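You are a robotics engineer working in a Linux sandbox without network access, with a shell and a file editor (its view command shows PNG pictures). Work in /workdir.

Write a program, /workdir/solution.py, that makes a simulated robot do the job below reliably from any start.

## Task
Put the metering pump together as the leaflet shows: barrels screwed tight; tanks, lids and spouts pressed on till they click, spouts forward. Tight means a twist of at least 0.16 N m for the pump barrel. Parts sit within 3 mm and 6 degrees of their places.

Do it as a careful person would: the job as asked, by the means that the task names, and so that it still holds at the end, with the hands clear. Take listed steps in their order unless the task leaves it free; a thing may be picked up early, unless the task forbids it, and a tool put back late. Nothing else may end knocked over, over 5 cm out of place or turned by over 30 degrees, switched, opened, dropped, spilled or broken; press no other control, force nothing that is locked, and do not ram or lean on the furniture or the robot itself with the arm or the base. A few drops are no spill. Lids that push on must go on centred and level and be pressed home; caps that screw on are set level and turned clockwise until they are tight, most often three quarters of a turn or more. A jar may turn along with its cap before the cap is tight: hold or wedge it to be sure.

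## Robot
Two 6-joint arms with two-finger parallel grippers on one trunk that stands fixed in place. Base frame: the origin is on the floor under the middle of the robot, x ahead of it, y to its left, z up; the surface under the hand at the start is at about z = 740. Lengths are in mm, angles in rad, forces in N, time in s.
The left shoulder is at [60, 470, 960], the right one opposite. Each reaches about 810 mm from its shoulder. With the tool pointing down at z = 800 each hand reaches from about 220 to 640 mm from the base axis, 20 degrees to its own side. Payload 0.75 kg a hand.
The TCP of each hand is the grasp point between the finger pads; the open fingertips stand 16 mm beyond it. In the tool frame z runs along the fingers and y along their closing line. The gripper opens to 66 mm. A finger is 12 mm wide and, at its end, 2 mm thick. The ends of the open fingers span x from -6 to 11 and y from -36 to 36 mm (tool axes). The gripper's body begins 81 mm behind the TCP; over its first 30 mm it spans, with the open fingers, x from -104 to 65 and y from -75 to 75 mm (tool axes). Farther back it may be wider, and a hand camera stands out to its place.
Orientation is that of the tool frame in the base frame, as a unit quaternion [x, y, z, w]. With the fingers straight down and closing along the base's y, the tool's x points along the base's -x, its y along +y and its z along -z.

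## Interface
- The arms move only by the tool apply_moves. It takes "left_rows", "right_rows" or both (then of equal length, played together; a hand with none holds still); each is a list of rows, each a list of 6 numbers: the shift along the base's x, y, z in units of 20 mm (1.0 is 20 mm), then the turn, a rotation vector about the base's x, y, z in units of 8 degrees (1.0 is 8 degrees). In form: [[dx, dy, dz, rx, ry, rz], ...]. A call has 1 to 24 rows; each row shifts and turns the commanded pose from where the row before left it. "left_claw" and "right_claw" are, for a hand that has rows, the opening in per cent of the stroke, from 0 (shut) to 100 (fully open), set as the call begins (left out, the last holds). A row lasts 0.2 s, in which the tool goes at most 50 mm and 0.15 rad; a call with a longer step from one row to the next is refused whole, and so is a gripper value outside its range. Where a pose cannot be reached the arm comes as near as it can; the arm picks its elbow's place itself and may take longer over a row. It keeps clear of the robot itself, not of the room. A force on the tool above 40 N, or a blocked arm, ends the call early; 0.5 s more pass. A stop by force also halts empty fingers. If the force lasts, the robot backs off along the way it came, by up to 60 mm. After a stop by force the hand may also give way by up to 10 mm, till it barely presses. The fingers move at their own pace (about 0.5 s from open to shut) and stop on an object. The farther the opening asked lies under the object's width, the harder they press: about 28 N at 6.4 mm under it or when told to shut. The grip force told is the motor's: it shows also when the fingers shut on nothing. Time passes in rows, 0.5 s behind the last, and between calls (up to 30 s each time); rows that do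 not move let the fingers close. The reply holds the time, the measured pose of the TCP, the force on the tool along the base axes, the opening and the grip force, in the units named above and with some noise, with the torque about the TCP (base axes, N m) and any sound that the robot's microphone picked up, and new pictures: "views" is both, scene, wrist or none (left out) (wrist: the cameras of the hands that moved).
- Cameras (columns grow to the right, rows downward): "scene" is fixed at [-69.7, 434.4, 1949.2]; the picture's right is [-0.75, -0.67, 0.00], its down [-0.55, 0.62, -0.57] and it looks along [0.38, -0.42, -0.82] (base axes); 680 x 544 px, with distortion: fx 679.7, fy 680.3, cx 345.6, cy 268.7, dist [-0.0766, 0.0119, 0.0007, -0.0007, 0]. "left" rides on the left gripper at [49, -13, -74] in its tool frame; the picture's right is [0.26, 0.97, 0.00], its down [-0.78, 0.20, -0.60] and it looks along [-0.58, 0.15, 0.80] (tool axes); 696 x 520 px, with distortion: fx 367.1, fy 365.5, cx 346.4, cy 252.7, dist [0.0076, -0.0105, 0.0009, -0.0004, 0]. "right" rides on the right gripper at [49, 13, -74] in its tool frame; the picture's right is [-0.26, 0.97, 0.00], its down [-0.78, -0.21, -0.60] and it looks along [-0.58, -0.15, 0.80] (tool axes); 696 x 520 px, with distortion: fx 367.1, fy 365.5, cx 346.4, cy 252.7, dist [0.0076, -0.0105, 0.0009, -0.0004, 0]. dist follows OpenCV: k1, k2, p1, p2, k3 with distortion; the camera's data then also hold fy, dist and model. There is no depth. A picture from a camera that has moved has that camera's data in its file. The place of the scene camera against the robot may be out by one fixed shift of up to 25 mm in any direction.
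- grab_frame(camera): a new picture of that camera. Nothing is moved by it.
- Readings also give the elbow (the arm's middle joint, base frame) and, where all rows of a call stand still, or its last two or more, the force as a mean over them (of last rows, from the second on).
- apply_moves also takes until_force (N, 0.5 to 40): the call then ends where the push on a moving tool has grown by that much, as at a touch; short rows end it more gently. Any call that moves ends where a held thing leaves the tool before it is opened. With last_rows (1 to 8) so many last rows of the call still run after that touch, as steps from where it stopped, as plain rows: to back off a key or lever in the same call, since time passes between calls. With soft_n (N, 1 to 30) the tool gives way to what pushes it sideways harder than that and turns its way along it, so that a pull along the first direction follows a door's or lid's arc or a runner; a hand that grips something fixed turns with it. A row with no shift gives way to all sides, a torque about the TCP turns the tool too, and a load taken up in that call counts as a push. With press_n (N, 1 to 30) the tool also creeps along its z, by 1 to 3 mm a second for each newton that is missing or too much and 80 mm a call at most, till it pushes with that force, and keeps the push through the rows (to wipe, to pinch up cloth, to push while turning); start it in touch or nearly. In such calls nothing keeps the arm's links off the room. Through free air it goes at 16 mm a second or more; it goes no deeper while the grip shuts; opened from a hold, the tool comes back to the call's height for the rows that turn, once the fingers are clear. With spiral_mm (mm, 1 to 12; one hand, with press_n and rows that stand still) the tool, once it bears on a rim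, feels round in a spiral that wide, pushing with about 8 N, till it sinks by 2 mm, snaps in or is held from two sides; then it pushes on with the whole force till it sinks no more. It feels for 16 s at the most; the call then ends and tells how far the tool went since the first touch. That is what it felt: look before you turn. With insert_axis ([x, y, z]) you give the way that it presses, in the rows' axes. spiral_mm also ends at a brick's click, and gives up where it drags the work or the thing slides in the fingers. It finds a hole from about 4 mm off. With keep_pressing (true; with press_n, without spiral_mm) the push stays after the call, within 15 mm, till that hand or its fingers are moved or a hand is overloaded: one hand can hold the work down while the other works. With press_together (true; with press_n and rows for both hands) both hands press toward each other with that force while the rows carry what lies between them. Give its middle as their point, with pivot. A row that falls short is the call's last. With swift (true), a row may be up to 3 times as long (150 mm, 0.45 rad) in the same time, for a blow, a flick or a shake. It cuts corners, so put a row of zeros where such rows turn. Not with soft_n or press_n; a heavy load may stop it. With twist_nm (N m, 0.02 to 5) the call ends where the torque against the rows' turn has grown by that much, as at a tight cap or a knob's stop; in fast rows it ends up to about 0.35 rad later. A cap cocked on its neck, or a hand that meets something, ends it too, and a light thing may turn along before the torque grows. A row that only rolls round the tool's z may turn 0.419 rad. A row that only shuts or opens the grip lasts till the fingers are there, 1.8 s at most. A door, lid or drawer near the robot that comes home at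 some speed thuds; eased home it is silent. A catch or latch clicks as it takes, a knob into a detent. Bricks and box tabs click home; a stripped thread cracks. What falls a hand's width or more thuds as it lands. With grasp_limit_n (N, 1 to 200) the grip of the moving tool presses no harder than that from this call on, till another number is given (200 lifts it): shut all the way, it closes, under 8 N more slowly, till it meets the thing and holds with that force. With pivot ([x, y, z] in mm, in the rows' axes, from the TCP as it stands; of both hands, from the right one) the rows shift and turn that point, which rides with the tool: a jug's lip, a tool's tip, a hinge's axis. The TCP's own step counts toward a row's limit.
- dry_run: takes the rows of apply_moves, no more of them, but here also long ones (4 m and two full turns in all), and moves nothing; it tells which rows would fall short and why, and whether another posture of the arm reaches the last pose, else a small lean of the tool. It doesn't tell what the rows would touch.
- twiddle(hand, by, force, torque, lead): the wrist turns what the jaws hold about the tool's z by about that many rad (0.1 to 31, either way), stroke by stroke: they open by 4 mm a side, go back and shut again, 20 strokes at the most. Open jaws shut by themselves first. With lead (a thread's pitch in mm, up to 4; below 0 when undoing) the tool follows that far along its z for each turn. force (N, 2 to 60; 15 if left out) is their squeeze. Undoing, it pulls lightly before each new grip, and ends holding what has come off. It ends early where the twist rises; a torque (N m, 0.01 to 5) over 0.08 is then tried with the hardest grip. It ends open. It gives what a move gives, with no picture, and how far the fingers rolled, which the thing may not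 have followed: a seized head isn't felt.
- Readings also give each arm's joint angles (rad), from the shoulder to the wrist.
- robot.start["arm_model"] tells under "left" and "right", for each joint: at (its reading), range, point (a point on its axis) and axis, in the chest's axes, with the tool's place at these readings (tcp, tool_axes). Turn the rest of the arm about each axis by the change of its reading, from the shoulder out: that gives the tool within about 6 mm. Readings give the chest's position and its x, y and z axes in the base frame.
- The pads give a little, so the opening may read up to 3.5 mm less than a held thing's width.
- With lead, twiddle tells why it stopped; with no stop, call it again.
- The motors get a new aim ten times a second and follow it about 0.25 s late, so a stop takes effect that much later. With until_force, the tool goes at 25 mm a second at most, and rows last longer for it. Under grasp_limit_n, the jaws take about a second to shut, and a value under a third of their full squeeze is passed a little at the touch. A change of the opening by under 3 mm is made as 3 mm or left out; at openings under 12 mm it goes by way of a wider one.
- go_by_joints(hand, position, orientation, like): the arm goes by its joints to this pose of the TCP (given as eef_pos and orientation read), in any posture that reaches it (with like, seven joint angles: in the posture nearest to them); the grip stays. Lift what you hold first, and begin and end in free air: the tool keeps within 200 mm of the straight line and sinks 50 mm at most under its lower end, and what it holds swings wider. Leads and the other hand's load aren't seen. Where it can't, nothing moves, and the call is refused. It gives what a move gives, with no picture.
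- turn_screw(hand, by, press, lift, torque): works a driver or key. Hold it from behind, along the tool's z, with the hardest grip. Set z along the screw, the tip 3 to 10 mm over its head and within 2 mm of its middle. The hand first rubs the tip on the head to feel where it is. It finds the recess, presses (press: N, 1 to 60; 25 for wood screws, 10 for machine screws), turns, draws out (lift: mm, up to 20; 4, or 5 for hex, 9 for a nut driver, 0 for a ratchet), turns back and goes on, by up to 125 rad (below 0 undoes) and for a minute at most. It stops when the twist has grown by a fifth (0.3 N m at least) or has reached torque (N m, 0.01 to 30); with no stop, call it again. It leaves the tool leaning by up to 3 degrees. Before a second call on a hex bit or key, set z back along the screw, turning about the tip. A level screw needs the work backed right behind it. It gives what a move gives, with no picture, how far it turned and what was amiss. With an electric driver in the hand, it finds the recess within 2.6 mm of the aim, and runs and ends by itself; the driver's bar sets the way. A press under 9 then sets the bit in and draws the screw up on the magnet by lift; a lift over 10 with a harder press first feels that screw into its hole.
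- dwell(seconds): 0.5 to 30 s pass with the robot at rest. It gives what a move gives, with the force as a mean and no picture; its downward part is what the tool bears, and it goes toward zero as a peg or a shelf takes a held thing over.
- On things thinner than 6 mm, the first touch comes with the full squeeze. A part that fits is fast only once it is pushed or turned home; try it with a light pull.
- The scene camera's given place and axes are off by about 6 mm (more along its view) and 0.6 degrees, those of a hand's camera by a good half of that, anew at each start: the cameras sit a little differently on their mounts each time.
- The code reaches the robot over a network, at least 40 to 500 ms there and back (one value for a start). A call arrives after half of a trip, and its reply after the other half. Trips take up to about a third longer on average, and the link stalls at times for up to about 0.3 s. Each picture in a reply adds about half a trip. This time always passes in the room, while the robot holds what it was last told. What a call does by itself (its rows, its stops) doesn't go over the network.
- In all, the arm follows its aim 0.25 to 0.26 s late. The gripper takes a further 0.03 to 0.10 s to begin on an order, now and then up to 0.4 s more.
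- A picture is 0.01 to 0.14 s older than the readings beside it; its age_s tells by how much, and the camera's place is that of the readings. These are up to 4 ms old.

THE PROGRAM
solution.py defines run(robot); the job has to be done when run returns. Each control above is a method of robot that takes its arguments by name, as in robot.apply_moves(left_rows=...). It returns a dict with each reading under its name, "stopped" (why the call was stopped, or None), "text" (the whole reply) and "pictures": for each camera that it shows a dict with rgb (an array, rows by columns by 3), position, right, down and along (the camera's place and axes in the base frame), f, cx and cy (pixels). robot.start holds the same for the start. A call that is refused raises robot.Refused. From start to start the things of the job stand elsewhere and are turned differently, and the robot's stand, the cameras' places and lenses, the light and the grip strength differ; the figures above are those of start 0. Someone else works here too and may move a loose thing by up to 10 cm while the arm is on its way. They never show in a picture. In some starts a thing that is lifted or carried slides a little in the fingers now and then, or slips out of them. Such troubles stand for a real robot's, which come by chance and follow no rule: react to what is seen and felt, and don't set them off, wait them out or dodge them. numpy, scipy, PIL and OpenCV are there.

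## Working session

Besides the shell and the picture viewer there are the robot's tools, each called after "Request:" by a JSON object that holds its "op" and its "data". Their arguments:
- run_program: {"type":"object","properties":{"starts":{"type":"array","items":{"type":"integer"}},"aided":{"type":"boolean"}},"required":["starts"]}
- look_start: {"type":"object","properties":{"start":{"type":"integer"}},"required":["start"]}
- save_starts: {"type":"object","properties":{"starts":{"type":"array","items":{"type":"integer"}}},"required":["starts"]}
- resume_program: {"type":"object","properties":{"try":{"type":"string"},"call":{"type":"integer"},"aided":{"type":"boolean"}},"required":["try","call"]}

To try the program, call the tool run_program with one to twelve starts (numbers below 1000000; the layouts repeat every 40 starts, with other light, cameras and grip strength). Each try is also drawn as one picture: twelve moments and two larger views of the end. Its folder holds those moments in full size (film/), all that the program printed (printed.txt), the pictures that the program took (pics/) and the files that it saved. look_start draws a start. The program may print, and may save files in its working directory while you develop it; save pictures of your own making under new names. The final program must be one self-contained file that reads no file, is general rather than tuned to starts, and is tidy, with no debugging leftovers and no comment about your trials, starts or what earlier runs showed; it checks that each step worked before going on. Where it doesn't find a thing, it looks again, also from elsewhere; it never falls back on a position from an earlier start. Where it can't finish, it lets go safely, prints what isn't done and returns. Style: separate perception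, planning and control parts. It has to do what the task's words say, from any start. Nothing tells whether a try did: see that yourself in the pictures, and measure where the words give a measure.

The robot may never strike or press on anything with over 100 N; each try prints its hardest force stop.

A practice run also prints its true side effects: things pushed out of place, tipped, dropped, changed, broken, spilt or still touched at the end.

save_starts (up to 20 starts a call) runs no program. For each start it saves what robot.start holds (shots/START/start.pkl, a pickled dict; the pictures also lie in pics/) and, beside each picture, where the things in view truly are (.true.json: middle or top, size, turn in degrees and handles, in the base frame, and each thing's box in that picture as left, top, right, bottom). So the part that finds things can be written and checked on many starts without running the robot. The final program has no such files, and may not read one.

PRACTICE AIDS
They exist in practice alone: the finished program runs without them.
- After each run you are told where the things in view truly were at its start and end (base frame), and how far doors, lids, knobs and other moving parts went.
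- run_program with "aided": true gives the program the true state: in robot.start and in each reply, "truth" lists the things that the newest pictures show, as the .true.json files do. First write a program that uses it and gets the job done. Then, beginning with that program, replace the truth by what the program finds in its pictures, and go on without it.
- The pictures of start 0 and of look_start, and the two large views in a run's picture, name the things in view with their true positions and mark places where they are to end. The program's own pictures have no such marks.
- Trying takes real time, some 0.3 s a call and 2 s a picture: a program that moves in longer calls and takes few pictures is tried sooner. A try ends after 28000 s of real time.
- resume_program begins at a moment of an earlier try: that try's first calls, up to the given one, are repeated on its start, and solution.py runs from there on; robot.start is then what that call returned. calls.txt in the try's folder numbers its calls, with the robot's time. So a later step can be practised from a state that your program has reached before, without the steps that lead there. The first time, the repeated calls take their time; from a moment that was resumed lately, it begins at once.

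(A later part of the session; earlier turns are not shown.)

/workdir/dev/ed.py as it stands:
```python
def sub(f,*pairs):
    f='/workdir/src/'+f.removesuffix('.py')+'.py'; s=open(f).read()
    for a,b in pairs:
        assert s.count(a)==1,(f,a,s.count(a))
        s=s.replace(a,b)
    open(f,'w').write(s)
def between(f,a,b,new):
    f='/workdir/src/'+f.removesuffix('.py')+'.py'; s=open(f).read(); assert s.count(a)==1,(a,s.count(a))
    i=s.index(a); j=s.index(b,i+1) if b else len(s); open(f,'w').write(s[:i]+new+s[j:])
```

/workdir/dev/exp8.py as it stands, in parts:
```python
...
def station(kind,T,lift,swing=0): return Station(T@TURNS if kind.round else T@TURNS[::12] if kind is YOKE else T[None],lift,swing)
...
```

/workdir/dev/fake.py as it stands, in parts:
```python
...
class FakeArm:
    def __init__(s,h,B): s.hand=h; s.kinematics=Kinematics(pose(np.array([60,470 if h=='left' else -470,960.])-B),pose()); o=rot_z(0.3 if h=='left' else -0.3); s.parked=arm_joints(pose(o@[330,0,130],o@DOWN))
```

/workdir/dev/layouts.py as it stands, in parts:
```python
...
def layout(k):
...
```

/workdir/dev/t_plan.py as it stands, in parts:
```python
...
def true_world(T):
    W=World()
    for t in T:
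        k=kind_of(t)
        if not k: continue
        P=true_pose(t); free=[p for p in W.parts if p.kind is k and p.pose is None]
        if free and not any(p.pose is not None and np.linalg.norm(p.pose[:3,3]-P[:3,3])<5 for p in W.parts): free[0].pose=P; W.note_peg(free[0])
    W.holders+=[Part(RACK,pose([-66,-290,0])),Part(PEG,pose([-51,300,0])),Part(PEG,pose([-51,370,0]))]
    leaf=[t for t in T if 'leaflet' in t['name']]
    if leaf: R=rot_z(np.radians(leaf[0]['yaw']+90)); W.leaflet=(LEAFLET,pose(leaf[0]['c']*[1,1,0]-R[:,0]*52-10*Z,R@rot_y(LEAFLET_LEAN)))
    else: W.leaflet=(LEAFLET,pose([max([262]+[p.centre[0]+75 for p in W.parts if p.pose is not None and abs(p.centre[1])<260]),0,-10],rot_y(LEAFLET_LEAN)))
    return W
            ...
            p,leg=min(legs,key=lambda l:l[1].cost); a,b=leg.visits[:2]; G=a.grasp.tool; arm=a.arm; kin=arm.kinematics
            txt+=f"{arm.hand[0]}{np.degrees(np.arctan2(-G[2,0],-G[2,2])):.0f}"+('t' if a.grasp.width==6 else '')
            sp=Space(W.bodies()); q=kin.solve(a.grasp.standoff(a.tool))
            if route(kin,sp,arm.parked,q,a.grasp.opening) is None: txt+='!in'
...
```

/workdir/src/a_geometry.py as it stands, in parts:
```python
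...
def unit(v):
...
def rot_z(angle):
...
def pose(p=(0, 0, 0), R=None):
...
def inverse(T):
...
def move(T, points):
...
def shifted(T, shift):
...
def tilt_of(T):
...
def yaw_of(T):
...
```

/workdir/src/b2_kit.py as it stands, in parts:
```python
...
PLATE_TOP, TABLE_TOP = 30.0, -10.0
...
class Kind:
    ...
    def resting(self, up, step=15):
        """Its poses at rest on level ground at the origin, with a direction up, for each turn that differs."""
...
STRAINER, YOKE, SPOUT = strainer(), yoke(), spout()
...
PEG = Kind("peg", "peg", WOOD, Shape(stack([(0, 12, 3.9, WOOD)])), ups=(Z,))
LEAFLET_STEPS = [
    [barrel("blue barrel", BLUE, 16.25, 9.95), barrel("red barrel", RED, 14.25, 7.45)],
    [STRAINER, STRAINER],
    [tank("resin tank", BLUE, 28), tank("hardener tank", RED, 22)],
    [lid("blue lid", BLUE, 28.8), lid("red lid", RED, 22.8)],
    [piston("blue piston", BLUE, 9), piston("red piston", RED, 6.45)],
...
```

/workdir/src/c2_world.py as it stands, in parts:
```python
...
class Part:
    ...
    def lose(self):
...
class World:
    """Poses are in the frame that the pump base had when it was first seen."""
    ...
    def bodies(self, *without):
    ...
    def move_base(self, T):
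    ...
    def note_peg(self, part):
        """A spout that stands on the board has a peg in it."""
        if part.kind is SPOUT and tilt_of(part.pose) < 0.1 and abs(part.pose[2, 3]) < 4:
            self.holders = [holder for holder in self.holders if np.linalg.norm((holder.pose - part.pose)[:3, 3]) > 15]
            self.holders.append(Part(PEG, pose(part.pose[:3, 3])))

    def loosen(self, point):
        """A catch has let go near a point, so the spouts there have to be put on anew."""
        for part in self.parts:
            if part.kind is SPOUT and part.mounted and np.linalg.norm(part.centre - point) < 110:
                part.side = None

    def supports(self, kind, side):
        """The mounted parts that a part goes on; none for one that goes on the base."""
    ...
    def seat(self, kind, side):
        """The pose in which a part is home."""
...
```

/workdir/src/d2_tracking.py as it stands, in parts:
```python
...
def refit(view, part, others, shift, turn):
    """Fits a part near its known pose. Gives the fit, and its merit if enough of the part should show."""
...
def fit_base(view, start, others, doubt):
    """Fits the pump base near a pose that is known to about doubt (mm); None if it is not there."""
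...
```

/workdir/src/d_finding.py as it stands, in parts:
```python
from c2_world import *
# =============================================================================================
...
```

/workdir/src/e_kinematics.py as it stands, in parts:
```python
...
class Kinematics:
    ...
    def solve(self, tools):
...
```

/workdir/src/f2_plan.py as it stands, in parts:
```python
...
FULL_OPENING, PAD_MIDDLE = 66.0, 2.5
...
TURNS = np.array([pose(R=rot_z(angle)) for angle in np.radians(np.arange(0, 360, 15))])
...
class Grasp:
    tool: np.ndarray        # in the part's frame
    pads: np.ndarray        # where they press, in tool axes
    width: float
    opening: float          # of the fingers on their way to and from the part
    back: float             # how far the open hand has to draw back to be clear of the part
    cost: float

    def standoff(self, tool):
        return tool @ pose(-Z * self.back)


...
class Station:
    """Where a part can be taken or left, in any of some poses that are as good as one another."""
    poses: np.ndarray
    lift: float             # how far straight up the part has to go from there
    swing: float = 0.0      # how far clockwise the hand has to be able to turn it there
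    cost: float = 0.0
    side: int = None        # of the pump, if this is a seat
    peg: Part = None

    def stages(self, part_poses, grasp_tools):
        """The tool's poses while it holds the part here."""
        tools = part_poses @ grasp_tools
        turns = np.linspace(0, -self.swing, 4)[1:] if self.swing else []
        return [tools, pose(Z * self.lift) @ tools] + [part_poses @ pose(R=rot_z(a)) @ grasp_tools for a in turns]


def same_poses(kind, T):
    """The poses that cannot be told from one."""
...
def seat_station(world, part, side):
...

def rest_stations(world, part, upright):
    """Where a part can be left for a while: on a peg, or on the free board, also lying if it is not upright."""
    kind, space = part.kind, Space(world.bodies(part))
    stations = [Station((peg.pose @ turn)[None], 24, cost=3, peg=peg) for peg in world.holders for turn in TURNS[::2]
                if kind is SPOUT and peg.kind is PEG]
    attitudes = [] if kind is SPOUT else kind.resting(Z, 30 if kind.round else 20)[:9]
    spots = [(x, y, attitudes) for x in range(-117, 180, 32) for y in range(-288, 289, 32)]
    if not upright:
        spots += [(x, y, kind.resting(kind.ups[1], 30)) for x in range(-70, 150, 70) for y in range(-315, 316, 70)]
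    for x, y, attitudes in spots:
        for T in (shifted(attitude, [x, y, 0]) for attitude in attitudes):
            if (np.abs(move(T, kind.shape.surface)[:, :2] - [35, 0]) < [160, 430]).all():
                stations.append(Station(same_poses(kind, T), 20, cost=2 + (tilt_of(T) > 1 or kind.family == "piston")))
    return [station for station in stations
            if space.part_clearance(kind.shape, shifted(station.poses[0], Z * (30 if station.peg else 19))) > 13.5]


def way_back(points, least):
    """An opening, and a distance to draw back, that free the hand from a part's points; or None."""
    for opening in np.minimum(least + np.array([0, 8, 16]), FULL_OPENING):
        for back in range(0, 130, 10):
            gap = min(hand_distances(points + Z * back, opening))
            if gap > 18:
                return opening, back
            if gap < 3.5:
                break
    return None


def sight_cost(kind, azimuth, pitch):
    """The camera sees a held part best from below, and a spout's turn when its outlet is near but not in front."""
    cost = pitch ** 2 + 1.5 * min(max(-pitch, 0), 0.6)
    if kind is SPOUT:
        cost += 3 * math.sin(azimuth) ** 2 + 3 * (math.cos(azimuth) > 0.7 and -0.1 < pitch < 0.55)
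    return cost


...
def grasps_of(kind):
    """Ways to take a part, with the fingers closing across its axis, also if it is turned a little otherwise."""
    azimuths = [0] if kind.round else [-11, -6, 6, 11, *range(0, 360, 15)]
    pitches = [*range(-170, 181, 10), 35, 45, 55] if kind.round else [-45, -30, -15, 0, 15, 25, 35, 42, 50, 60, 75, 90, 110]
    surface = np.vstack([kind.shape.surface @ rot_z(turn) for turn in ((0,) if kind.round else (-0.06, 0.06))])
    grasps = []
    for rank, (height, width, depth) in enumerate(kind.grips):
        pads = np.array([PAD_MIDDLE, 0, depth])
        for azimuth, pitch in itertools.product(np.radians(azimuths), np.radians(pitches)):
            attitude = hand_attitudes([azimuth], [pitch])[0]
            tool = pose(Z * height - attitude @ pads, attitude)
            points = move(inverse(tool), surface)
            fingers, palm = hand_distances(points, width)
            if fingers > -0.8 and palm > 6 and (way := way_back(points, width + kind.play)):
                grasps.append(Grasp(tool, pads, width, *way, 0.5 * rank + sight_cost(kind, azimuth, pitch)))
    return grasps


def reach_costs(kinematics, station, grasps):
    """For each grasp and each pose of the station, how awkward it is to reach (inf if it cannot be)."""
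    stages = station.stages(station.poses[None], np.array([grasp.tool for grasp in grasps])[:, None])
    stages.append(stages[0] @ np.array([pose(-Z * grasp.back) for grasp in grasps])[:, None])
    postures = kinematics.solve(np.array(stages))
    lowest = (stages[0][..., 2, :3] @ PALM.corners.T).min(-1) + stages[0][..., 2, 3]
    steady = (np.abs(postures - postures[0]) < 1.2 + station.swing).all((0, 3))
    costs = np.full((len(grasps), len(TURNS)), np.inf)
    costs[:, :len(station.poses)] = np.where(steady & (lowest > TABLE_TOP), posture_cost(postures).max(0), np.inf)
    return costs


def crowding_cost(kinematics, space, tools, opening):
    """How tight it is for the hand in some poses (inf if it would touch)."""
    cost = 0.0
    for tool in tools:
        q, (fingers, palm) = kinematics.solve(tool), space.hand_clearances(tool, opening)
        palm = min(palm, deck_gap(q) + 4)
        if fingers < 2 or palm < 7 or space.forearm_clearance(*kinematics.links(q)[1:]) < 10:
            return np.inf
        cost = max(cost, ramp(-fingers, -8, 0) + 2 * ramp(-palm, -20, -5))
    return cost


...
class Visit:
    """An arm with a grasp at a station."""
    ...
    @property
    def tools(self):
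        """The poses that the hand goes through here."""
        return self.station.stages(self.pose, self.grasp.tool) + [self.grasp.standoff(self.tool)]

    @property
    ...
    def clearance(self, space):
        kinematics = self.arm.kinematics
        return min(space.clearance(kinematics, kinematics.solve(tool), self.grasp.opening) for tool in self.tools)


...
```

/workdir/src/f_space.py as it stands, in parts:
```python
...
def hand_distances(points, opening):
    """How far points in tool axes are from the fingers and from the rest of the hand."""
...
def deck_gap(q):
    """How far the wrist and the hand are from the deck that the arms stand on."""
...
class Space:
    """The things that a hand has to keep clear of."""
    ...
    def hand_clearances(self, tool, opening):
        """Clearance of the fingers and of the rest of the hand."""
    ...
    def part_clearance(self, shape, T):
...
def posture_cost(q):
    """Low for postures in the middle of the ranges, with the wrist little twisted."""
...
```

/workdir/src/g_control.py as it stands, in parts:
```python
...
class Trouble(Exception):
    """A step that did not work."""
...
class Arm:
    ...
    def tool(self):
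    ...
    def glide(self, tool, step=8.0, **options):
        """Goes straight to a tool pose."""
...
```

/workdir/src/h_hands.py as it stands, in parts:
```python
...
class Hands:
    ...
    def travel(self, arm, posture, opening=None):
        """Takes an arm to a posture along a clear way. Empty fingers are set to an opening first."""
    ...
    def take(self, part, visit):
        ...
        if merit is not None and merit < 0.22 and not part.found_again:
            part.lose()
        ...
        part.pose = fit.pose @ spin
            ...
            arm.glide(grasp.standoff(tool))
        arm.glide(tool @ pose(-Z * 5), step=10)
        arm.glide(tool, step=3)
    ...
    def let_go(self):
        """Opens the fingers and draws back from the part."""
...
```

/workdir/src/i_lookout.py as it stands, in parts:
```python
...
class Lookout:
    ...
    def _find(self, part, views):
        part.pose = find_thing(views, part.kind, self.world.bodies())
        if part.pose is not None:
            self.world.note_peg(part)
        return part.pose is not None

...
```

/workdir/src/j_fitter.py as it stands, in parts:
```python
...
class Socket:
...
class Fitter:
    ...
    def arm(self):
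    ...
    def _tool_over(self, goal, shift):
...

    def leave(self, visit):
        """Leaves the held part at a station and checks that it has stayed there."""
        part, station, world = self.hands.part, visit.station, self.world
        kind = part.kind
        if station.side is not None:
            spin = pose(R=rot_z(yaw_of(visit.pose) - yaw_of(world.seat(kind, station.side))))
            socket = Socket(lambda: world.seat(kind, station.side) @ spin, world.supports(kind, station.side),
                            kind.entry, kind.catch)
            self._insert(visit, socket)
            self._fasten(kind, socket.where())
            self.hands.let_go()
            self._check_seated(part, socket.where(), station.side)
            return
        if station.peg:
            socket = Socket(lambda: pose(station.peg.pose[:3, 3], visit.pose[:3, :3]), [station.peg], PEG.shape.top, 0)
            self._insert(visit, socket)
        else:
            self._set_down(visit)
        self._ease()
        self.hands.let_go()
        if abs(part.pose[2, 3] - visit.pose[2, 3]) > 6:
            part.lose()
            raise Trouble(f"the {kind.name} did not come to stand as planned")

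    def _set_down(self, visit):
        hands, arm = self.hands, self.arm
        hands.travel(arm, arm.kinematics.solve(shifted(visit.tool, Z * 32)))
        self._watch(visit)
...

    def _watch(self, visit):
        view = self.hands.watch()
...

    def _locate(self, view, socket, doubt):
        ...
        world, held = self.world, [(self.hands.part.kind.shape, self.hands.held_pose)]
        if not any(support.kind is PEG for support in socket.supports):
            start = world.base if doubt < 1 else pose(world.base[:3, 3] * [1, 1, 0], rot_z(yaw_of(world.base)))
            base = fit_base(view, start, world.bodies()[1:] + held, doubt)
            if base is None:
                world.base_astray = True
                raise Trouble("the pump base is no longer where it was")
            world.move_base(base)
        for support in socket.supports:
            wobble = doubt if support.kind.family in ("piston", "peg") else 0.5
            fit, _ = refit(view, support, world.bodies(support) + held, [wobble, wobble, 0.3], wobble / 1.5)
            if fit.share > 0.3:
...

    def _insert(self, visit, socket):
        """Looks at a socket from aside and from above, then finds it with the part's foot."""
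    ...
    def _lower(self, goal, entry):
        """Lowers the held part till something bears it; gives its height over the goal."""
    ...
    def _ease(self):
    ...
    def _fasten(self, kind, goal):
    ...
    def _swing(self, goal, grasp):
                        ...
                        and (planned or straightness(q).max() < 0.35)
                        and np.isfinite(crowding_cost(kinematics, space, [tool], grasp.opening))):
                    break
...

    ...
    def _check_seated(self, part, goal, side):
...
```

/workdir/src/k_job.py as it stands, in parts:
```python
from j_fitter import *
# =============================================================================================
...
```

```bash
cd /workdir/dev && sed -i 's/s.hand=h; /s.hand=h; s.failed=[]; /' fake.py && sed -i "s/+('t' if a.grasp.width==6 else '')/+(f'a{np.degrees(np.arctan2(G[0,1]*-1,G[1,1])):.0f}' if kind is SPOUT else '')+(f'={leg.cost:.0f}' if leg.cost>5 else '')/" t_plan.py && (OMP_NUM_THREADS=1 timeout 560 python -u t_plan.py $(seq 0 2 38) > /tmp/p0.txt 2>&1 & OMP_NUM_THREADS=1 timeout 560 python -u t_plan.py $(seq 1 2 39) > /tmp/p1.txt 2>&1; wait); cat /tmp/p0.txt /tmp/p1.txt | sed -E 's/^(== [0-9]+ \[[^]]*\]).*(yo.*)$/\1 \2/' | cut -c1-200; echo; grep -h -o -E "^== [0-9]+|[a-z]{2}[+-][^ ]*(FAIL|!)[^ ]*" /tmp/p0.txt /tmp/p1.txt | tr '\n' ' '
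```

```text
== 0 [ 435 -100] yo-l35 sp-l42a-15 sp+l42a-75=8 
== 2 [435  50] yo-l-0 sp-l-30a180 sp+l50a-75=9 
== 4 [435 100] yo-l-0 sp-l-30a180 sp+l50a-75=9 
== 6 [485 -50] yo-l35 sp-l35a-11 sp+l42a-75=9 
== 8 [585 -50] yo-l50 sp-l50a-15=5 sp+l50a165=13>l60a-6=6 
== 10 [ 435 -100] yo-l35 sp-l42a-15 sp+l-0a180=12>l42a-75=8(8s) 
== 12 [435  50] yo-l-0 sp-l35a-6 sp+l42a-75=12 
== 14 [485 -50] yo-l35 sp-l35a-11 sp+l42a-75=8 
== 16 [435 100] yo-l-0 sp-l35a6 sp+l-15a-0=12>l50a-75=8(8s) 
== 18 [ 435 -100] yo-l35 sp-l42a-11=6 sp+l42a-75=10 
== 20 [485 -50] yo-l35 sp-l42a-0 sp+l-0a180=10>l60a-6=6 
== 22 [535 -50] yo-l50 sp-l35a-15 sp+l-0a165=10>l60a-6=6 
== 24 [385 150] yo-l-0 sp-l35a11 sp+l50a-75=9 
== 26 [435 100] yo-l-0 sp-l-30a180 sp+l50a-75=8 
== 28 [435 100] yo-l-0 sp-l35a-0 sp+l-45a105=9 
== 30 [485  50] yo-l15 sp-l42a15=6 sp+l15a180=11>l60a-6=7(7s) 
== 32 [435 100] yo-l-0 sp-l35a6 sp+l-45a105=9 
== 34 [435 -50] yo-l25 sp-l35a-0 sp+l42a-75=9 
== 36 [485 -50] yo-l35 sp-l35a-6 sp+l15a165=11>l60a-6=6(6s) 
== 38 [ 435 -100] yo-l35 sp-l-0a-165=6>l42a-15 sp+l42a-75=8 
== 1 [ 435 -100] yo-l35 sp-l42a-15=5 sp+l-0a180=11>l60a-11=7 
== 3 [485  50] yo-l15 sp-l35a-15 sp+l15a-165=12>l50a-75=8(7s) 
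== 5 [385 150] yo-l-0 sp-l35a11 sp+l-45a105=8 
== 7 [485   0] yo-l25 sp-l35a6 sp+l42a-75=9 
== 9 [535 -50] yo-l42 sp-l35a-15 sp+l42a-75=8 
== 11 [ 435 -100] yo-l35 sp-r35a-0 sp+l42a-75=8 
== 13 [435   0] yo-l15 sp-l35a-11 sp+l42a-75=10 
== 15 [435 -50] yo-l25 sp-l35a6 sp+l60a-11=8 
== 17 [ 385 -150] yo-l42 sp-r50a-11 sp+l-0a180=10>r50a-75=6(8s) 
== 19 [435 100] yo-l-0 sp-l35a11 sp+l-0a180=12>l50a-75=8(11s) 
== 21 [485   0] yo-l25 sp-l35a11 sp+l15a180=10>l60a-6=6(6s) 
== 23 [485  50] yo-l15 sp-l35a-0 sp+l15a180=11>l60a-6=7(7s) 
== 25 [ 435 -100] yo-l35 sp-l-0a180=6>l42a-15 sp+l42a-75=10 
== 27 [435 100] yo-l-0 sp-l35a-6 sp+l-15a30=14>l60a-11=8(9s) 
== 29 [485 -50] yo-l25 sp-l35a-11 sp+l-15a-15=11>l60a-6=6 
== 31 [485  50] yo-l15 sp-l35a-15 sp+l-0a180=10>l60a-6=7(7s) 
== 33 [485   0] yo-l25 sp-l35a6 sp+l42a-75=9 
== 35 [435 100] yo-l-0 sp-l35a-0 sp+l50a-75=8 
== 37 [435 100] yo-l-0 sp-l-0a180=6>l35a-0(6s) sp+l50a-75=9 
== 39 [ 435 -100] yo-l42 sp-l42a-15 sp+l42a-75=10 

== 0 == 2 == 4 == 6 == 8 == 10 == 12 == 14 == 16 == 18 == 20 == 22 == 24 == 26 == 28 == 30 == 32 == 34 == 36 == 38 == 1 == 3 == 5 == 7 == 9 == 11 == 13 == 15 == 17 == 19 == 21 == 23 == 25 == 27 == 29 == 31 == 33 == 35 == 37 == 39 
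```

```bash
cd /workdir/dev && cat > /tmp/x.py <<'E'
import sys; sys.path.insert(0,'/workdir/dev')
from fake import *
W=World()
for step in LEAFLET_STEPS:
    for kind,side in zip(step,(1,-1) if len(step)>1 else (0,)):
        if kind is SPOUT and side==1: continue
        p=[p for p in W.parts if p.kind is kind and not p.mounted][0]; p.pose=W.seat(kind,side); p.side=side
sp=Space(W.bodies()); p=W.parts[-1]; st=seat_station(W,p,1); print('lift',st.lift, len(grasps_of(SPOUT)))
G=[g for g in grasps_of(SPOUT) if abs(np.degrees(np.arctan2(-g.tool[0,1],g.tool[1,1]))+10)<8 and g.tool[2,2]>-0.87]
Bs=[(435,-100),(435,100),(385,150),(385,-150),(535,-50)]
for g in G:
    az=np.degrees(np.arctan2(-g.tool[0,1],g.tool[1,1])); pitch=np.degrees(np.arctan2(-g.tool[2,0],-g.tool[2,2]))
    if not 0<pitch<70: continue
    v=Visit(None,g,st,st.poses[0]); cl=[np.round(sp.hand_clearances(t,g.opening)).astype(int).tolist() for t in v.tools]
    row=[]
    for B in Bs:
        a=FakeArm('left',np.r_[B,750]); r=reach_costs(a.kinematics,st,[g]).min()
        row.append(f"{r:4.1f}/{min(deck_gap(a.kinematics.solve(t)) for t in v.tools):3.0f}")
    print(f'{az:4.0f} {pitch:3.0f} d{g.pads[2]:.0f} op{g.opening:.0f} back{g.back} cost {g.cost:.1f}',cl,*row)
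E
OMP_NUM_THREADS=1 python /tmp/x.py
```

```text
lift 19 512
 -11  35 d8 op37 back100 cost 0.5 [[1, 23], [2, 35], [35, 35]]  0.4/ 75  1.4/ 75  1.9/ 27  1.5/ 27  0.4/151
 -11  42 d8 op37 back100 cost 0.6 [[1, 23], [1, 35], [35, 35]]  0.6/ 60  1.8/ 60  2.1/ 19  0.8/ 19  0.6/127
 -11  50 d8 op45 back100 cost 0.9 [[0, 25], [-2, 35], [34, 35]]  0.9/ 34  2.1/ 34  2.4/ 15  0.8/ 15  1.0/102
 -11  60 d8 op37 back100 cost 1.2 [[7, 27], [2, 35], [35, 35]]  1.3/  1  2.6/  1  2.8/  1  1.1/  1  1.5/ 75
  -6  35 d8 op29 back100 cost 0.4 [[1, 21], [2, 35], [35, 35]]  0.4/ 75  1.1/ 75  1.5/ 28  inf/ 28  0.4/151
  -6  42 d8 op29 back100 cost 0.6 [[1, 21], [1, 35], [35, 35]]  0.6/ 60  1.5/ 60  1.8/ 19  inf/ 19  0.6/127
  -6  50 d8 op29 back100 cost 0.8 [[2, 21], [1, 34], [35, 35]]  0.9/ 34  1.9/ 34  2.1/ 16  1.5/ 16  0.9/101
  -6  60 d8 op29 back100 cost 1.1 [[7, 24], [2, 33], [35, 35]]  1.2/  1  2.3/  1  2.5/  1  inf/  1  1.4/ 74
 -15  35 d8 op45 back100 cost 0.6 [[0, 25], [1, 35], [35, 35]]  0.4/ 75  1.7/ 75  2.3/ 27  0.8/ 27  0.3/152
 -15  42 d8 op45 back100 cost 0.7 [[0, 26], [0, 35], [35, 35]]  0.6/ 60  2.1/ 60  2.4/ 19  0.6/ 19  0.6/128
 -15  50 d8 op45 back100 cost 1.0 [[2, 27], [0, 35], [35, 35]]  1.0/ 34  2.4/ 34  2.7/ 15  0.8/ 15  1.0/103
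 -11  35 d12 op37 back100 cost 1.0 [[1, 26], [4, 35], [35, 35]]  0.4/ 73  1.4/ 73  1.9/ 26  1.4/ 26  0.4/150
 -11  42 d12 op45 back100 cost 1.1 [[-2, 26], [0, 35], [35, 35]]  0.6/ 61  1.8/ 61  2.1/ 16  0.8/ 16  0.6/126
 -11  50 d12 op45 back100 cost 1.4 [[1, 27], [-1, 35], [35, 35]]  0.9/ 35  2.1/ 35  2.4/ 12  0.8/ 12  1.0/100
 -11  60 d12 op37 back90 cost 1.7 [[8, 30], [2, 35], [35, 35]]  1.3/  3  2.6/  3  2.8/ -3  1.1/ -3  1.5/ 72
  -6  35 d12 op29 back100 cost 0.9 [[1, 24], [3, 35], [35, 35]]  0.4/ 74  1.1/ 74  1.5/ 27  inf/ 27  0.4/150
  -6  42 d12 op37 back100 cost 1.1 [[-2, 23], [-1, 35], [34, 35]]  0.6/ 61  1.5/ 61  1.8/ 17  1.9/ 17  0.6/126
  -6  50 d12 op37 back100 cost 1.3 [[-1, 24], [-2, 35], [35, 35]]  0.9/ 35  1.9/ 35  2.1/ 13  1.4/ 13  0.9/100
  -6  60 d12 op29 back90 cost 1.6 [[8, 27], [2, 35], [35, 35]]  1.2/  3  2.3/  3  2.5/ -3  inf/ -3  1.4/ 71
 -15  42 d12 op45 back100 cost 1.2 [[1, 29], [2, 35], [35, 35]]  0.6/ 61  2.1/ 61  2.4/ 16  0.6/ 16  0.6/127
```

```bash
cd /workdir/dev && cat > /tmp/e.py <<'E'
import sys; sys.path.insert(0,'/workdir/dev')
from ed import *
between('f2_plan','def way_back(','def sight_cost(','''def way_back(points, least, directions):
    """An opening, and a shift in one of some directions, that free the hand from a part's points; or None."""
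    for opening, direction in itertools.product(np.minimum(least + np.array([0, 8, 16]), FULL_OPENING), directions):
        for distance in range(0, 130, 10):
            gap = min(hand_distances(points - direction * distance, opening))
            if gap > 18:
                return opening, direction * distance
            if gap < 3.5:
                break
    return None


''')
sub('f2_plan',
 ('    back: float             # how far the open hand has to draw back to be clear of the part','    back: np.ndarray        # how the open hand draws back to be clear of the part, in tool axes'),
 ('return tool @ pose(-Z * self.back)','return tool @ pose(self.back)'),
 ('pose(-Z * grasp.back)','pose(grasp.back)'),
 ('''    surface = np.vstack([kind.shape.surface @ rot_z(turn) for turn in ((0,) if kind.round else (-0.06, 0.06))])
''','''    surface = kind.shape.surface
    blurred = surface if kind.round else np.vstack([surface @ rot_z(-0.06), surface @ rot_z(0.06)])
'''),
 ('''            points = move(inverse(tool), surface)
            fingers, palm = hand_distances(points, width)
            if fingers > -0.8 and palm > 6 and (way := way_back(points, width + kind.play)):
''','''            fingers, palm = hand_distances(move(inverse(tool), blurred), width)
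            directions = [unit(-attitude[:, 2] * [1, 0, 1]) @ attitude] * (math.cos(azimuth) > 0.9) + [-Z]
            if fingers > -0.8 and palm > 6 and (way := way_back(move(inverse(tool), surface), width + kind.play, directions)):
'''),
 ('''def crowding_cost(kinematics, space, tools, opening):
    """How tight it is for the hand in some poses (inf if it would touch)."""
    cost = 0.0
    for tool in tools:
''','''def crowding_cost(kinematics, space, stages):
    """How tight it is for the hand in some poses, each with an opening (inf if it would touch)."""
    cost = 0.0
    for tool, opening in stages:
'''),
 ('''    def tools(self):
        """The poses that the hand goes through here."""
        return self.station.stages(self.pose, self.grasp.tool) + [self.grasp.standoff(self.tool)]
''','''    def stages(self):
        """The poses that the hand goes through here, with its widest opening in each."""
        tool, lifted, *swung = self.station.stages(self.pose, self.grasp.tool)
        return [(T, self.grasp.opening) for T in (tool, self.grasp.standoff(tool), *swung)] + [(lifted, self.grasp.width)]
'''),
 ('kinematics.solve(tool), self.grasp.opening) for tool in self.tools)','kinematics.solve(tool), opening) for tool, opening in self.stages)'),
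 ('''0.7 * visit.failures ** 2 \\
            + crowding_cost(visit.arm.kinematics, self.space, visit.tools, visit.grasp.opening)''','''0.7 * visit.failures ** 2 + crowding_cost(visit.arm.kinematics, self.space, visit.stages)'''))
sub('j_fitter',('crowding_cost(kinematics, space, [tool], grasp.opening)','crowding_cost(kinematics, space, [(tool, grasp.opening)])'))
sub('h_hands',('arm.glide(tool @ pose(-Z * 5), step=10)','arm.glide(tool @ pose(unit(grasp.back) * 5), step=10)'))
E
python /tmp/e.py; sed -i 's/sp.hand_clearances(t,g.opening)).astype(int).tolist() for t in v.tools/sp.hand_clearances(t,o)).astype(int).tolist() for t,o in v.stages/; s/for t in v.tools/for t,_ in v.stages/; s/back{g.back}/back{g.back.astype(int)}/' /tmp/x.py; OMP_NUM_THREADS=1 python /tmp/x.py
```

```text
lift 19 522
 -11  35 d8 op37 back[ -1 -10 -99] cost 0.5 [[1, 23], [29, 35], [7, 35]]  0.4/ 75  1.4/ 75  1.9/ 27  1.5/ 27  0.3/151
 -11  42 d8 op37 back[ -1 -12 -99] cost 0.6 [[1, 23], [29, 35], [8, 35]]  0.6/ 61  1.8/ 61  2.1/ 19  0.8/ 19  0.6/127
 -11  50 d8 op37 back[ -1 -14 -98] cost 0.9 [[2, 25], [29, 35], [8, 35]]  0.9/ 35  2.1/ 35  2.4/ 15  0.8/ 15  0.9/101
 -11  60 d8 op37 back[ -1 -16 -98] cost 1.2 [[7, 27], [33, 35], [10, 35]]  1.3/  2  2.6/  2  2.8/  2  1.1/  2  1.5/ 75
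  -6  35 d8 op29 back[  0  -5 -99] cost 0.4 [[1, 21], [32, 35], [6, 35]]  0.4/ 75  1.1/ 75  1.5/ 28  inf/ 28  0.4/151
  -6  42 d8 op29 back[  0  -6 -99] cost 0.6 [[1, 21], [30, 35], [5, 35]]  0.6/ 60  1.5/ 60  1.8/ 19  inf/ 19  0.6/127
  -6  50 d8 op29 back[  0  -7 -99] cost 0.8 [[2, 21], [30, 35], [6, 34]]  0.9/ 34  1.9/ 34  2.1/ 16  1.5/ 16  0.9/101
  -6  60 d8 op29 back[  0  -9 -99] cost 1.1 [[7, 24], [31, 35], [6, 33]]  1.2/  1  2.3/  1  2.5/  1  inf/  1  1.4/ 75
 -15  35 d8 op37 back[ -3 -14 -98] cost 0.6 [[3, 25], [30, 35], [9, 35]]  0.4/ 75  1.7/ 75  2.3/ 27  0.8/ 27  0.3/151
 -15  42 d8 op37 back[ -3 -16 -98] cost 0.7 [[4, 26], [30, 35], [9, 35]]  0.6/ 61  2.1/ 61  2.4/ 19  0.6/ 19  0.6/128
 -15  50 d8 op37 back[ -3 -19 -98] cost 1.0 [[4, 27], [31, 35], [10, 35]]  1.0/ 35  2.4/ 35  2.7/ 15  0.8/ 15  1.0/102
 -11  35 d12 op29 back[ -1 -10 -99] cost 1.0 [[4, 26], [32, 35], [9, 35]]  0.4/ 73  1.4/ 73  1.9/ 26  1.4/ 26  0.3/150
 -11  42 d12 op37 back[ -1 -12 -99] cost 1.1 [[1, 26], [31, 35], [8, 35]]  0.6/ 62  1.8/ 62  2.1/ 16  0.8/ 16  0.6/126
 -11  50 d12 op37 back[ -1 -14 -98] cost 1.4 [[2, 27], [32, 35], [8, 35]]  0.9/ 35  2.1/ 35  2.4/ 12  0.8/ 12  1.0/100
 -11  60 d12 op37 back[ -1 -14 -88] cost 1.7 [[8, 30], [27, 35], [10, 35]]  1.3/  2  2.6/  2  2.8/ -2  1.1/ -2  1.5/ 73
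  -6  35 d12 op29 back[  0  -5 -99] cost 0.9 [[1, 24], [33, 35], [6, 35]]  0.4/ 74  1.1/ 74  1.5/ 27  inf/ 27  0.4/150
  -6  42 d12 op29 back[  0  -6 -99] cost 1.1 [[1, 23], [32, 35], [6, 35]]  0.6/ 61  1.5/ 61  1.8/ 17  1.9/ 17  0.6/126
  -6  50 d12 op29 back[  0  -7 -99] cost 1.3 [[2, 24], [31, 35], [6, 35]]  0.9/ 35  1.9/ 35  2.1/ 13  1.4/ 13  0.9/ 99
  -6  60 d12 op29 back[  0  -8 -89] cost 1.6 [[8, 27], [29, 35], [6, 35]]  1.2/  3  2.3/  3  2.5/ -3  inf/ -3  1.4/ 71
 -15  42 d12 op37 back[ -3 -16 -98] cost 1.2 [[4, 29], [33, 35], [10, 35]]  0.6/ 62  2.1/ 62  2.4/ 16  0.6/ 16  0.6/127
```

```bash
cd /workdir/dev && python - <<'E'
from ed import *
sub('f2_plan',('least + np.array([0, 8, 16])','least + np.array([0, 3, 8, 16])'))
E
OMP_NUM_THREADS=1 python /tmp/x.py | grep -v " 60 d"; sed -i 's/a.grasp.standoff(a.tool))$/a.grasp.standoff(a.tool))/' t_plan.py; (OMP_NUM_THREADS=1 timeout 500 python -u t_plan.py $(seq 0 2 38) > /tmp/p0.txt 2>&1 & OMP_NUM_THREADS=1 timeout 500 python -u t_plan.py $(seq 1 2 39) > /tmp/p1.txt 2>&1; wait); cat /tmp/p0.txt /tmp/p1.txt | sed -E 's/^(== [0-9]+ \[[^]]*\]).*(yo.*)$/\1 \2/' | cut -c1-200; echo; grep -h -o -E "[a-z]{2}[+-][^ ]*(FAIL|!)[^ ]*" /tmp/p0.txt /tmp/p1.txt | tr '\n' ' '
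```

```text
lift 19 522
 -11  35 d8 op32 back[ -1 -10 -99] cost 0.5 [[3, 23], [30, 35], [7, 35]]  0.4/ 75  1.4/ 75  1.9/ 27  1.5/ 27  0.3/151
 -11  42 d8 op32 back[ -1 -12 -99] cost 0.6 [[4, 23], [29, 35], [8, 35]]  0.6/ 61  1.8/ 61  2.1/ 19  0.8/ 19  0.6/127
 -11  50 d8 op32 back[ -1 -14 -98] cost 0.9 [[4, 25], [29, 35], [8, 35]]  0.9/ 35  2.1/ 35  2.4/ 15  0.8/ 15  0.9/101
  -6  35 d8 op29 back[  0  -5 -99] cost 0.4 [[1, 21], [32, 35], [6, 35]]  0.4/ 75  1.1/ 75  1.5/ 28  inf/ 28  0.4/151
  -6  42 d8 op29 back[  0  -6 -99] cost 0.6 [[1, 21], [30, 35], [5, 35]]  0.6/ 60  1.5/ 60  1.8/ 19  inf/ 19  0.6/127
  -6  50 d8 op29 back[  0  -7 -99] cost 0.8 [[2, 21], [30, 35], [6, 34]]  0.9/ 34  1.9/ 34  2.1/ 16  1.5/ 16  0.9/101
 -15  35 d8 op32 back[ -3 -14 -98] cost 0.6 [[5, 25], [31, 35], [9, 35]]  0.4/ 75  1.7/ 75  2.3/ 27  0.8/ 27  0.3/151
 -15  42 d8 op32 back[ -3 -16 -98] cost 0.7 [[6, 26], [30, 35], [9, 35]]  0.6/ 61  2.1/ 61  2.4/ 19  0.6/ 19  0.6/128
 -15  50 d8 op32 back[ -3 -19 -98] cost 1.0 [[7, 27], [31, 35], [10, 35]]  1.0/ 35  2.4/ 35  2.7/ 15  0.8/ 15  1.0/102
 -11  35 d12 op29 back[ -1 -10 -99] cost 1.0 [[4, 26], [32, 35], [9, 35]]  0.4/ 73  1.4/ 73  1.9/ 26  1.4/ 26  0.3/150
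 -11  42 d12 op32 back[ -1 -12 -99] cost 1.1 [[4, 26], [31, 35], [8, 35]]  0.6/ 62  1.8/ 62  2.1/ 16  0.8/ 16  0.6/126
 -11  50 d12 op32 back[ -1 -14 -98] cost 1.4 [[4, 27], [32, 35], [8, 35]]  0.9/ 35  2.1/ 35  2.4/ 12  0.8/ 12  1.0/100
  -6  35 d12 op29 back[  0  -5 -99] cost 0.9 [[1, 24], [33, 35], [6, 35]]  0.4/ 74  1.1/ 74  1.5/ 27  inf/ 27  0.4/150
  -6  42 d12 op29 back[  0  -6 -99] cost 1.1 [[1, 23], [32, 35], [6, 35]]  0.6/ 61  1.5/ 61  1.8/ 17  1.9/ 17  0.6/126
  -6  50 d12 op29 back[  0  -7 -99] cost 1.3 [[2, 24], [31, 35], [6, 35]]  0.9/ 35  1.9/ 35  2.1/ 13  1.4/ 13  0.9/ 99
 -15  42 d12 op32 back[ -3 -16 -98] cost 1.2 [[6, 29], [33, 35], [10, 35]]  0.6/ 62  2.1/ 62  2.4/ 16  0.6/ 16  0.6/127
== 0 [ 435 -100] yo-l35 sp-l42a-15 sp+l15a180=6>l35a-15 
== 2 [435  50] yo-l-0 sp-l-30a180 sp+l-15a-0=7>l35a-15 
== 4 [435 100] yo-l-0 sp-l-30a180 sp+l35a-15=6 
== 6 [485 -50] yo-l35 sp-l35a-11 sp+l-0a180=5>l35a-15 
== 8 [585 -50] yo-l50 sp-l50a-15=5 sp+l50a165=10>l35a-15 
== 10 [ 435 -100] yo-l35 sp-l42a-15 sp+l35a-11 
== 12 [435  50] yo-l-0 sp-l35a-6 sp+l35a-11=5 
== 14 [485 -50] yo-l35 sp-l35a-15 sp+l35a-11 
== 16 [435 100] yo-l-0 sp-l35a6 sp+l35a-11=7 
== 18 [ 435 -100] yo-l35 sp-l42a-11=6 sp+l35a-11 
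== 20 [485 -50] yo-l35 sp-l42a-0 sp+l-0a180=6>l35a-15 
== 22 [535 -50] yo-l50 sp-l35a-15 sp+l35a-15 
== 24 [385 150] yo-l-0 sp-l35a11 sp+l-0a180=7>l35a-11 
== 26 [435 100] yo-l-0 sp-l-30a180 sp+l35a-15 
== 28 [435 100] yo-l-0 sp-l35a-0 sp+l-15a-0=7>l35a-11 
== 30 [485  50] yo-l15 sp-l42a15=6 sp+l15a180=7>l35a-15 
== 32 [435 100] yo-l-0 sp-l35a6 sp+l-15a-6=8>l35a-11 
== 34 [435 -50] yo-l25 sp-l35a-0 sp+l35a-15 
== 36 [485 -50] yo-l35 sp-l35a-6 sp+l15a165=7>l35a-15 
== 38 [ 435 -100] yo-l35 sp-l-0a-165=6>l42a-15 sp+l-0a180=6>l35a-15 
== 1 [ 435 -100] yo-l35 sp-l42a-15=5 sp+l-0a180=5>l35a-15 
== 3 [485  50] yo-l15 sp-l35a-6=6 sp+l15a180=7>l35a-15 
== 5 [385 150] yo-l-0 sp-l35a11 sp+l35a-15=5 
== 7 [485   0] yo-l25 sp-l35a6 sp+l35a-15 
== 9 [535 -50] yo-l42 sp-l35a-15 sp+l-15a-0=6>l35a-15 
== 11 [ 435 -100] yo-l35 sp-r35a-0 sp+l-0a180=5>r35a-15 
== 13 [435   0] yo-l15 sp-l35a-11 sp+l35a-15 
== 15 [435 -50] yo-l25 sp-l35a6 sp+l35a-15 
== 17 [ 385 -150] yo-l42 sp-r50a-11 sp+l35a-15 
== 19 [435 100] yo-l-0 sp-l35a11 sp+l-0a180=7>l35a-11 
== 21 [485   0] yo-l25 sp-l35a11 sp+l15a180=6>l35a-15 
== 23 [485  50] yo-l15 sp-l35a-0 sp+l15a180=7>l35a-15 
== 25 [ 435 -100] yo-l35 sp-l-0a180=6>l42a-15 sp+l-15a-0=6>l35a-15 
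== 27 [435 100] yo-l-0 sp-l35a-6 sp+l-15a-45=9>l35a-11 
== 29 [485 -50] yo-l25 sp-l35a-11 sp+l15a165=7>l35a-15 
== 31 [485  50] yo-l15 sp-l35a-15 sp+l-0a180=6>l35a-15 
== 33 [485   0] yo-l25 sp-l35a6 sp+l-15a-0=6>l35a-15 
== 35 [435 100] yo-l-0 sp-l35a-0 sp+l35a-11 
== 37 [435 100] yo-l-0 sp-l-0a180=6>l35a-0 sp+l-15a-0=7>l35a-11 
== 39 [ 435 -100] yo-l42 sp-l42a-15 sp+l-15a-0=6>l35a-15 
```

```bash
cd /workdir/dev && cat > /tmp/e.py <<'E'
import sys; sys.path.insert(0,'/workdir/dev')
from ed import *
between('f2_plan','def rest_stations(','def way_back(','''def rest_stations(world, part, upright):
    """Where a part can be left for a while on the free board, also lying if it is not upright."""
    kind, space = part.kind, Space(world.bodies(part))
    step, attitudes = (48, kind.resting(Z, 30)) if kind is SPOUT else (32, kind.resting(Z, 20)[:9])
    spots = [(x, y, attitudes) for x in range(-117, 180, step) for y in range(-288, 289, step)]
    if not upright:
        spots += [(x, y, kind.resting(kind.ups[1], 30)) for x in range(-70, 150, 70) for y in range(-315, 316, 70)]
    poses = (shifted(attitude, [x, y, 0]) for x, y, attitudes in spots for attitude in attitudes)
    return [Station(same_poses(kind, T), 20, cost=2 + (tilt_of(T) > 1 or kind.family == "piston")) for T in poses
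            if (np.abs(move(T, kind.shape.surface)[:, :2] - [35, 0]) < [160, 430]).all()
            and space.part_clearance(kind.shape, shifted(T, Z * 19)) > 13.5]


''')
sub('f2_plan',('''    peg: Part = None
''',''),
 ('''    costs = np.full((len(grasps), len(TURNS)), np.inf)
    costs[:, :len(station.poses)] = np.where(steady & (lowest > TABLE_TOP), posture_cost(postures).max(0), np.inf)
    return costs
''','''    return np.where(steady & (lowest > TABLE_TOP), posture_cost(postures).max(0), np.inf)
'''))
between('j_fitter','    def leave(','    def _watch(','''    def leave(self, visit):
        """Leaves the held part at a station and checks that it has stayed there."""
        part, side, world = self.hands.part, visit.station.side, self.world
        kind = part.kind
        if side is None:
            return self._set_down(part, visit)
        spin = pose(R=rot_z(yaw_of(visit.pose) - yaw_of(world.seat(kind, side))))
        socket = Socket(lambda: world.seat(kind, side) @ spin, world.supports(kind, side), kind.entry, kind.catch)
        self._insert(visit, socket)
        self._fasten(kind, socket.where())
        self.hands.let_go()
        self._check_seated(part, socket.where(), side)

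    def _set_down(self, part, visit):
        hands, arm = self.hands, self.arm
        hands.travel(arm, arm.kinematics.solve(shifted(visit.tool, Z * 32)))
        self._watch(visit)
        arm.glide(self._tool_over(visit.pose, Z * 12))
        arm.glide(self._tool_over(visit.pose, Z * 5), step=3)
        self._lower(visit.pose, 0)
        self._ease()
        hands.let_go()
        if abs(part.pose[2, 3] - visit.pose[2, 3]) > 6:
            part.lose()
            raise Trouble(f"the {part.kind.name} did not come to stand as planned")

''')
between('j_fitter','        if not any(support.kind is PEG','            fit, _ = refit(view, support','''        start = world.base if doubt < 1 else pose(world.base[:3, 3] * [1, 1, 0], rot_z(yaw_of(world.base)))
        base = fit_base(view, start, world.bodies()[1:] + held, doubt)
        if base is None:
            world.base_astray = True
            raise Trouble("the pump base is no longer where it was")
        world.move_base(base)
        for support in socket.supports:
            wobble = doubt if support.kind.family == "piston" else 0.5
''')
sub('c2_world',('"""A spout that stands on the board has a peg in it."""','"""A spout that stands on the board may hide a peg."""'))
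E
python /tmp/e.py; grep -n -i "peg" ../src/*.py | cut -c1-170
```

```text
../src/b2_kit.py:97:PEG = Kind("peg", "peg", WOOD, Shape(stack([(0, 12, 3.9, WOOD)])), ups=(Z,))
../src/c2_world.py:42:        self.holders = []       # the rack and the pegs
../src/c2_world.py:54:    def note_peg(self, part):
../src/c2_world.py:55:        """A spout that stands on the board may hide a peg."""
../src/c2_world.py:58:            self.holders.append(Part(PEG, pose(part.pose[:3, 3])))
../src/h_hands.py:76:        world.note_peg(part)
../src/i_lookout.py:9:SEARCH_ORDER = ("tank", "lid", "barrel", "rack", "piston", "yoke", "spout", "strainer", "peg")
../src/i_lookout.py:29:        holders = [Part(RACK), Part(PEG), Part(PEG)]
../src/i_lookout.py:37:            self.world.note_peg(part)
```

```bash
cd /workdir/dev && cat > /tmp/e.py <<'E'
import sys; sys.path.insert(0,'/workdir/dev')
from ed import *
between('c2_world','    def note_peg(','    def loosen(','')
sub('h_hands',('        world.note_peg(part)\n',''))
sub('i_lookout',('''        if part.pose is not None:
            self.world.note_peg(part)
''',''))
sub('f2_plan',('for y in range(-288, 289, step)]','for y in range(-288, 287, step)]'))
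sub('f2_plan',('for y in range(-288, 287, step)]','for y in range(-288, 289, step)]'))
E
python /tmp/e.py; sed -i 's/; W.note_peg(free\[0\])//' t_plan.py;  (OMP_NUM_THREADS=1 timeout 500 python -u t_plan.py $(seq 0 2 38) > /tmp/p0.txt 2>&1 & OMP_NUM_THREADS=1 timeout 500 python -u t_plan.py $(seq 1 2 39) > /tmp/p1.txt 2>&1; wait); cat /tmp/p0.txt /tmp/p1.txt | sed -E 's/^(== [0-9]+ \[[^]]*\]).*(yo.*)$/\1 \2/' | cut -c1-200; echo; grep -h -o -E "[a-z]{2}[+-][^ ]*(FAIL|!)[^ ]*" /tmp/p0.txt /tmp/p1.txt | tr '\n' ' '
```

```text
== 0 [ 435 -100] yo-l35 sp-l42a-15(7s) sp+l15a180>r35a-15(8s) 
== 2 [435  50] yo-l-0 sp-l-30a180(9s) sp+l-15a-0=6>l35a-15(16s) 
== 4 [435 100] yo-l-0 sp-l-30a180(11s) sp+l35a-15=6(16s) 
== 6 [485 -50] yo-l35 sp-l35a-11 sp+l-0a180>l35a-15(8s) 
== 8 [585 -50] yo-l50 sp-l50a-15=5(8s) sp+l50a165=9>l35a-15 
== 10 [ 435 -100] yo-l35 sp-l42a-15 sp+l35a-11 
== 12 [435  50] yo-l-0 sp-l35a-6 sp+l35a-11=5 
== 14 [485 -50] yo-l35 sp-l35a-15 sp+l35a-11 
== 16 [435 100] yo-l-0 sp-l35a6 sp+l-15a-0=6>l35a-11(13s) 
== 18 [ 435 -100] yo-l35 sp-l-0a180>r35a-6(20s) sp+l-0a180>r35a-15(9s) 
== 20 [485 -50] yo-l35 sp-l-0a180>r35a-0(13s) sp+l-15a-0=6>l35a-15(9s) 
== 22 [535 -50] yo-l50 sp-l35a-15 sp+l35a-15 
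== 24 [385 150] yo-l-0 sp-l35a11(12s) sp+l-0a180=6>l35a-11(38s) 
== 26 [435 100] yo-l-0 sp-l-30a180 sp+l35a-15(7s) 
== 28 [435 100] yo-l35 sp-l-0a180>r35a-0(17s) sp+l35a-15(8s) 
== 3 [485  50] yo-l15 sp-l15a180>l35a-6(20s) sp+l-15a15=6>l35a-15(12s) 
== 5 [385 150] yo-l-0 sp-l35a11(8s) sp+l35a-15=5(12s) 
== 7 [485   0] yo-l25 sp-l35a6 sp+l35a-15 
== 9 [535 -50] yo-l42 sp-l35a-15 sp+l-15a-0>l35a-15(7s) 
== 11 [ 435 -100] yo-l35 sp-r35a-0(8s) sp+l-0a180>r35a-15(8s) 
== 13 [435   0] yo-l15 sp-l35a-11 sp+l35a-15 
== 15 [435 -50] yo-l25 sp-l35a6 sp+l35a-15 
== 17 [ 385 -150] yo-l42 sp-r50a-11(8s) sp+l35a-15 
== 19 [435 100] yo-l-0 sp-l35a11(10s) sp+l-0a180=6>l35a-11(16s) 
== 21 [485   0] yo-l25 sp-l35a11(7s) sp+l15a180=5>l35a-15(9s) 
== 23 [485  50] yo-l15 sp-l35a-0(7s) sp+l15a180=5>l35a-15(10s) 
== 25 [ 435 -100] yo-l35 sp-l-0a180>r35a-6(18s) sp+l-15a-0>l35a-15(10s) 
== 27 [435 100] yo-l-0 sp-l35a-6(10s) sp+l15a-150=8>l35a-15(22s) 
== 29 [485 -50] yo-l25 sp-l35a-11 sp+l15a165=5>l35a-15(7s) 
== 31 [485  50] yo-l15 sp-l-0a180>l35a-6(16s) sp+l35a-15=5(8s) 
== 33 [485   0] yo-l25 sp-l35a6(7s) sp+l-15a-0=5>l35a-15(9s) 
== 35 [435 100] ba-l20 ba+l-0 st-r30 st+r-0>l-0 ta-r35 ta+l10 
```

```bash
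cd /workdir/dev && OMP_NUM_THREADS=1 timeout 500 python -m cProfile -s cumtime t_plan.py 24 2>&1 | head -36 | cut -c1-150
```

```text
== 24 [385 150] ba-r30 ba+l-0 st-r30 st+r-0>l-0 ta-r35 ta+l-0 li-r35 li+l-0 pi-l20 pi+l10 yo-l-0 sp-l35a11(14s) sp+l-0a180=6>l35a-11(39s) 
         14614532 function calls (14598078 primitive calls) in 67.783 seconds

   Ordered by: cumulative time

   ncalls  tottime  percall  cumtime  percall filename:lineno(function)
    532/1    0.008    0.000   67.790   67.790 {built-in method builtins.exec}
        1    0.004    0.004   67.790   67.790 t_plan.py:1(<module>)
       17    0.004    0.000   52.792    3.105 f2_plan.py:227(plan_way)
       17    2.231    0.131   51.140    3.008 f2_plan.py:170(plan)
     7283    0.036    0.000   30.573    0.004 {built-in method builtins.all}
    20180    0.068    0.000   20.314    0.001 f2_plan.py:183(<genexpr>)
    14528    0.159    0.000   20.246    0.001 f2_plan.py:215(_confirm)
     5653   10.881    0.002   20.016    0.004 f2_plan.py:194(_cheapest_chain)
     5633    0.212    0.000   19.577    0.003 f2_plan.py:114(crowding_cost)
    24981    0.434    0.000   17.679    0.001 f_space.py:64(hand_clearances)
    36623    3.495    0.000   14.655    0.000 f_space.py:34(hand_distances)
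       45    0.002    0.000   14.004    0.311 f_space.py:111(route)
    12973    0.014    0.000   13.601    0.001 f_space.py:114(gap)
    12973    0.144    0.000   13.587    0.001 f_space.py:82(clearance)
   520224   11.531    0.000   11.531    0.000 {method 'reduce' of 'numpy.ufunc' objects}
     1593    0.010    0.000   10.388    0.007 f_space.py:117(clear)
    11314    0.016    0.000   10.242    0.001 f_space.py:118(<genexpr>)
       74    0.018    0.000    9.728    0.131 f_space.py:120(exits)
    73246    3.304    0.000    8.088    0.000 f_space.py:19(distance)
   506690    7.393    0.000    7.393    0.000 {built-in method numpy.array}
    22465    3.315    0.000    7.333    0.000 f_space.py:76(forearm_clearance)
       20    0.019    0.001    6.886    0.344 f2_plan.py:188(_add)
     2404    0.813    0.000    6.842    0.003 f2_plan.py:104(reach_costs)
    73246    4.576    0.000    4.576    0.000 {method 'reduceat' of 'numpy.ufunc' objects}
    16114    0.603    0.000    4.044    0.000 e_kinematics.py:88(solve)
    66731    0.717    0.000    3.894    0.000 _linalg.py:2623(norm)
     7545    0.472    0.000    3.763    0.000 f_space.py:71(part_clearance)
   163099    3.527    0.000    3.550    0.000 a_geometry.py:70(move)
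   247257    0.149    0.000    3.509    0.000 {method 'min' of 'numpy.ndarray' objects}
   247264    0.083    0.000    3.360    0.000 _methods.py:45(_amin)
```

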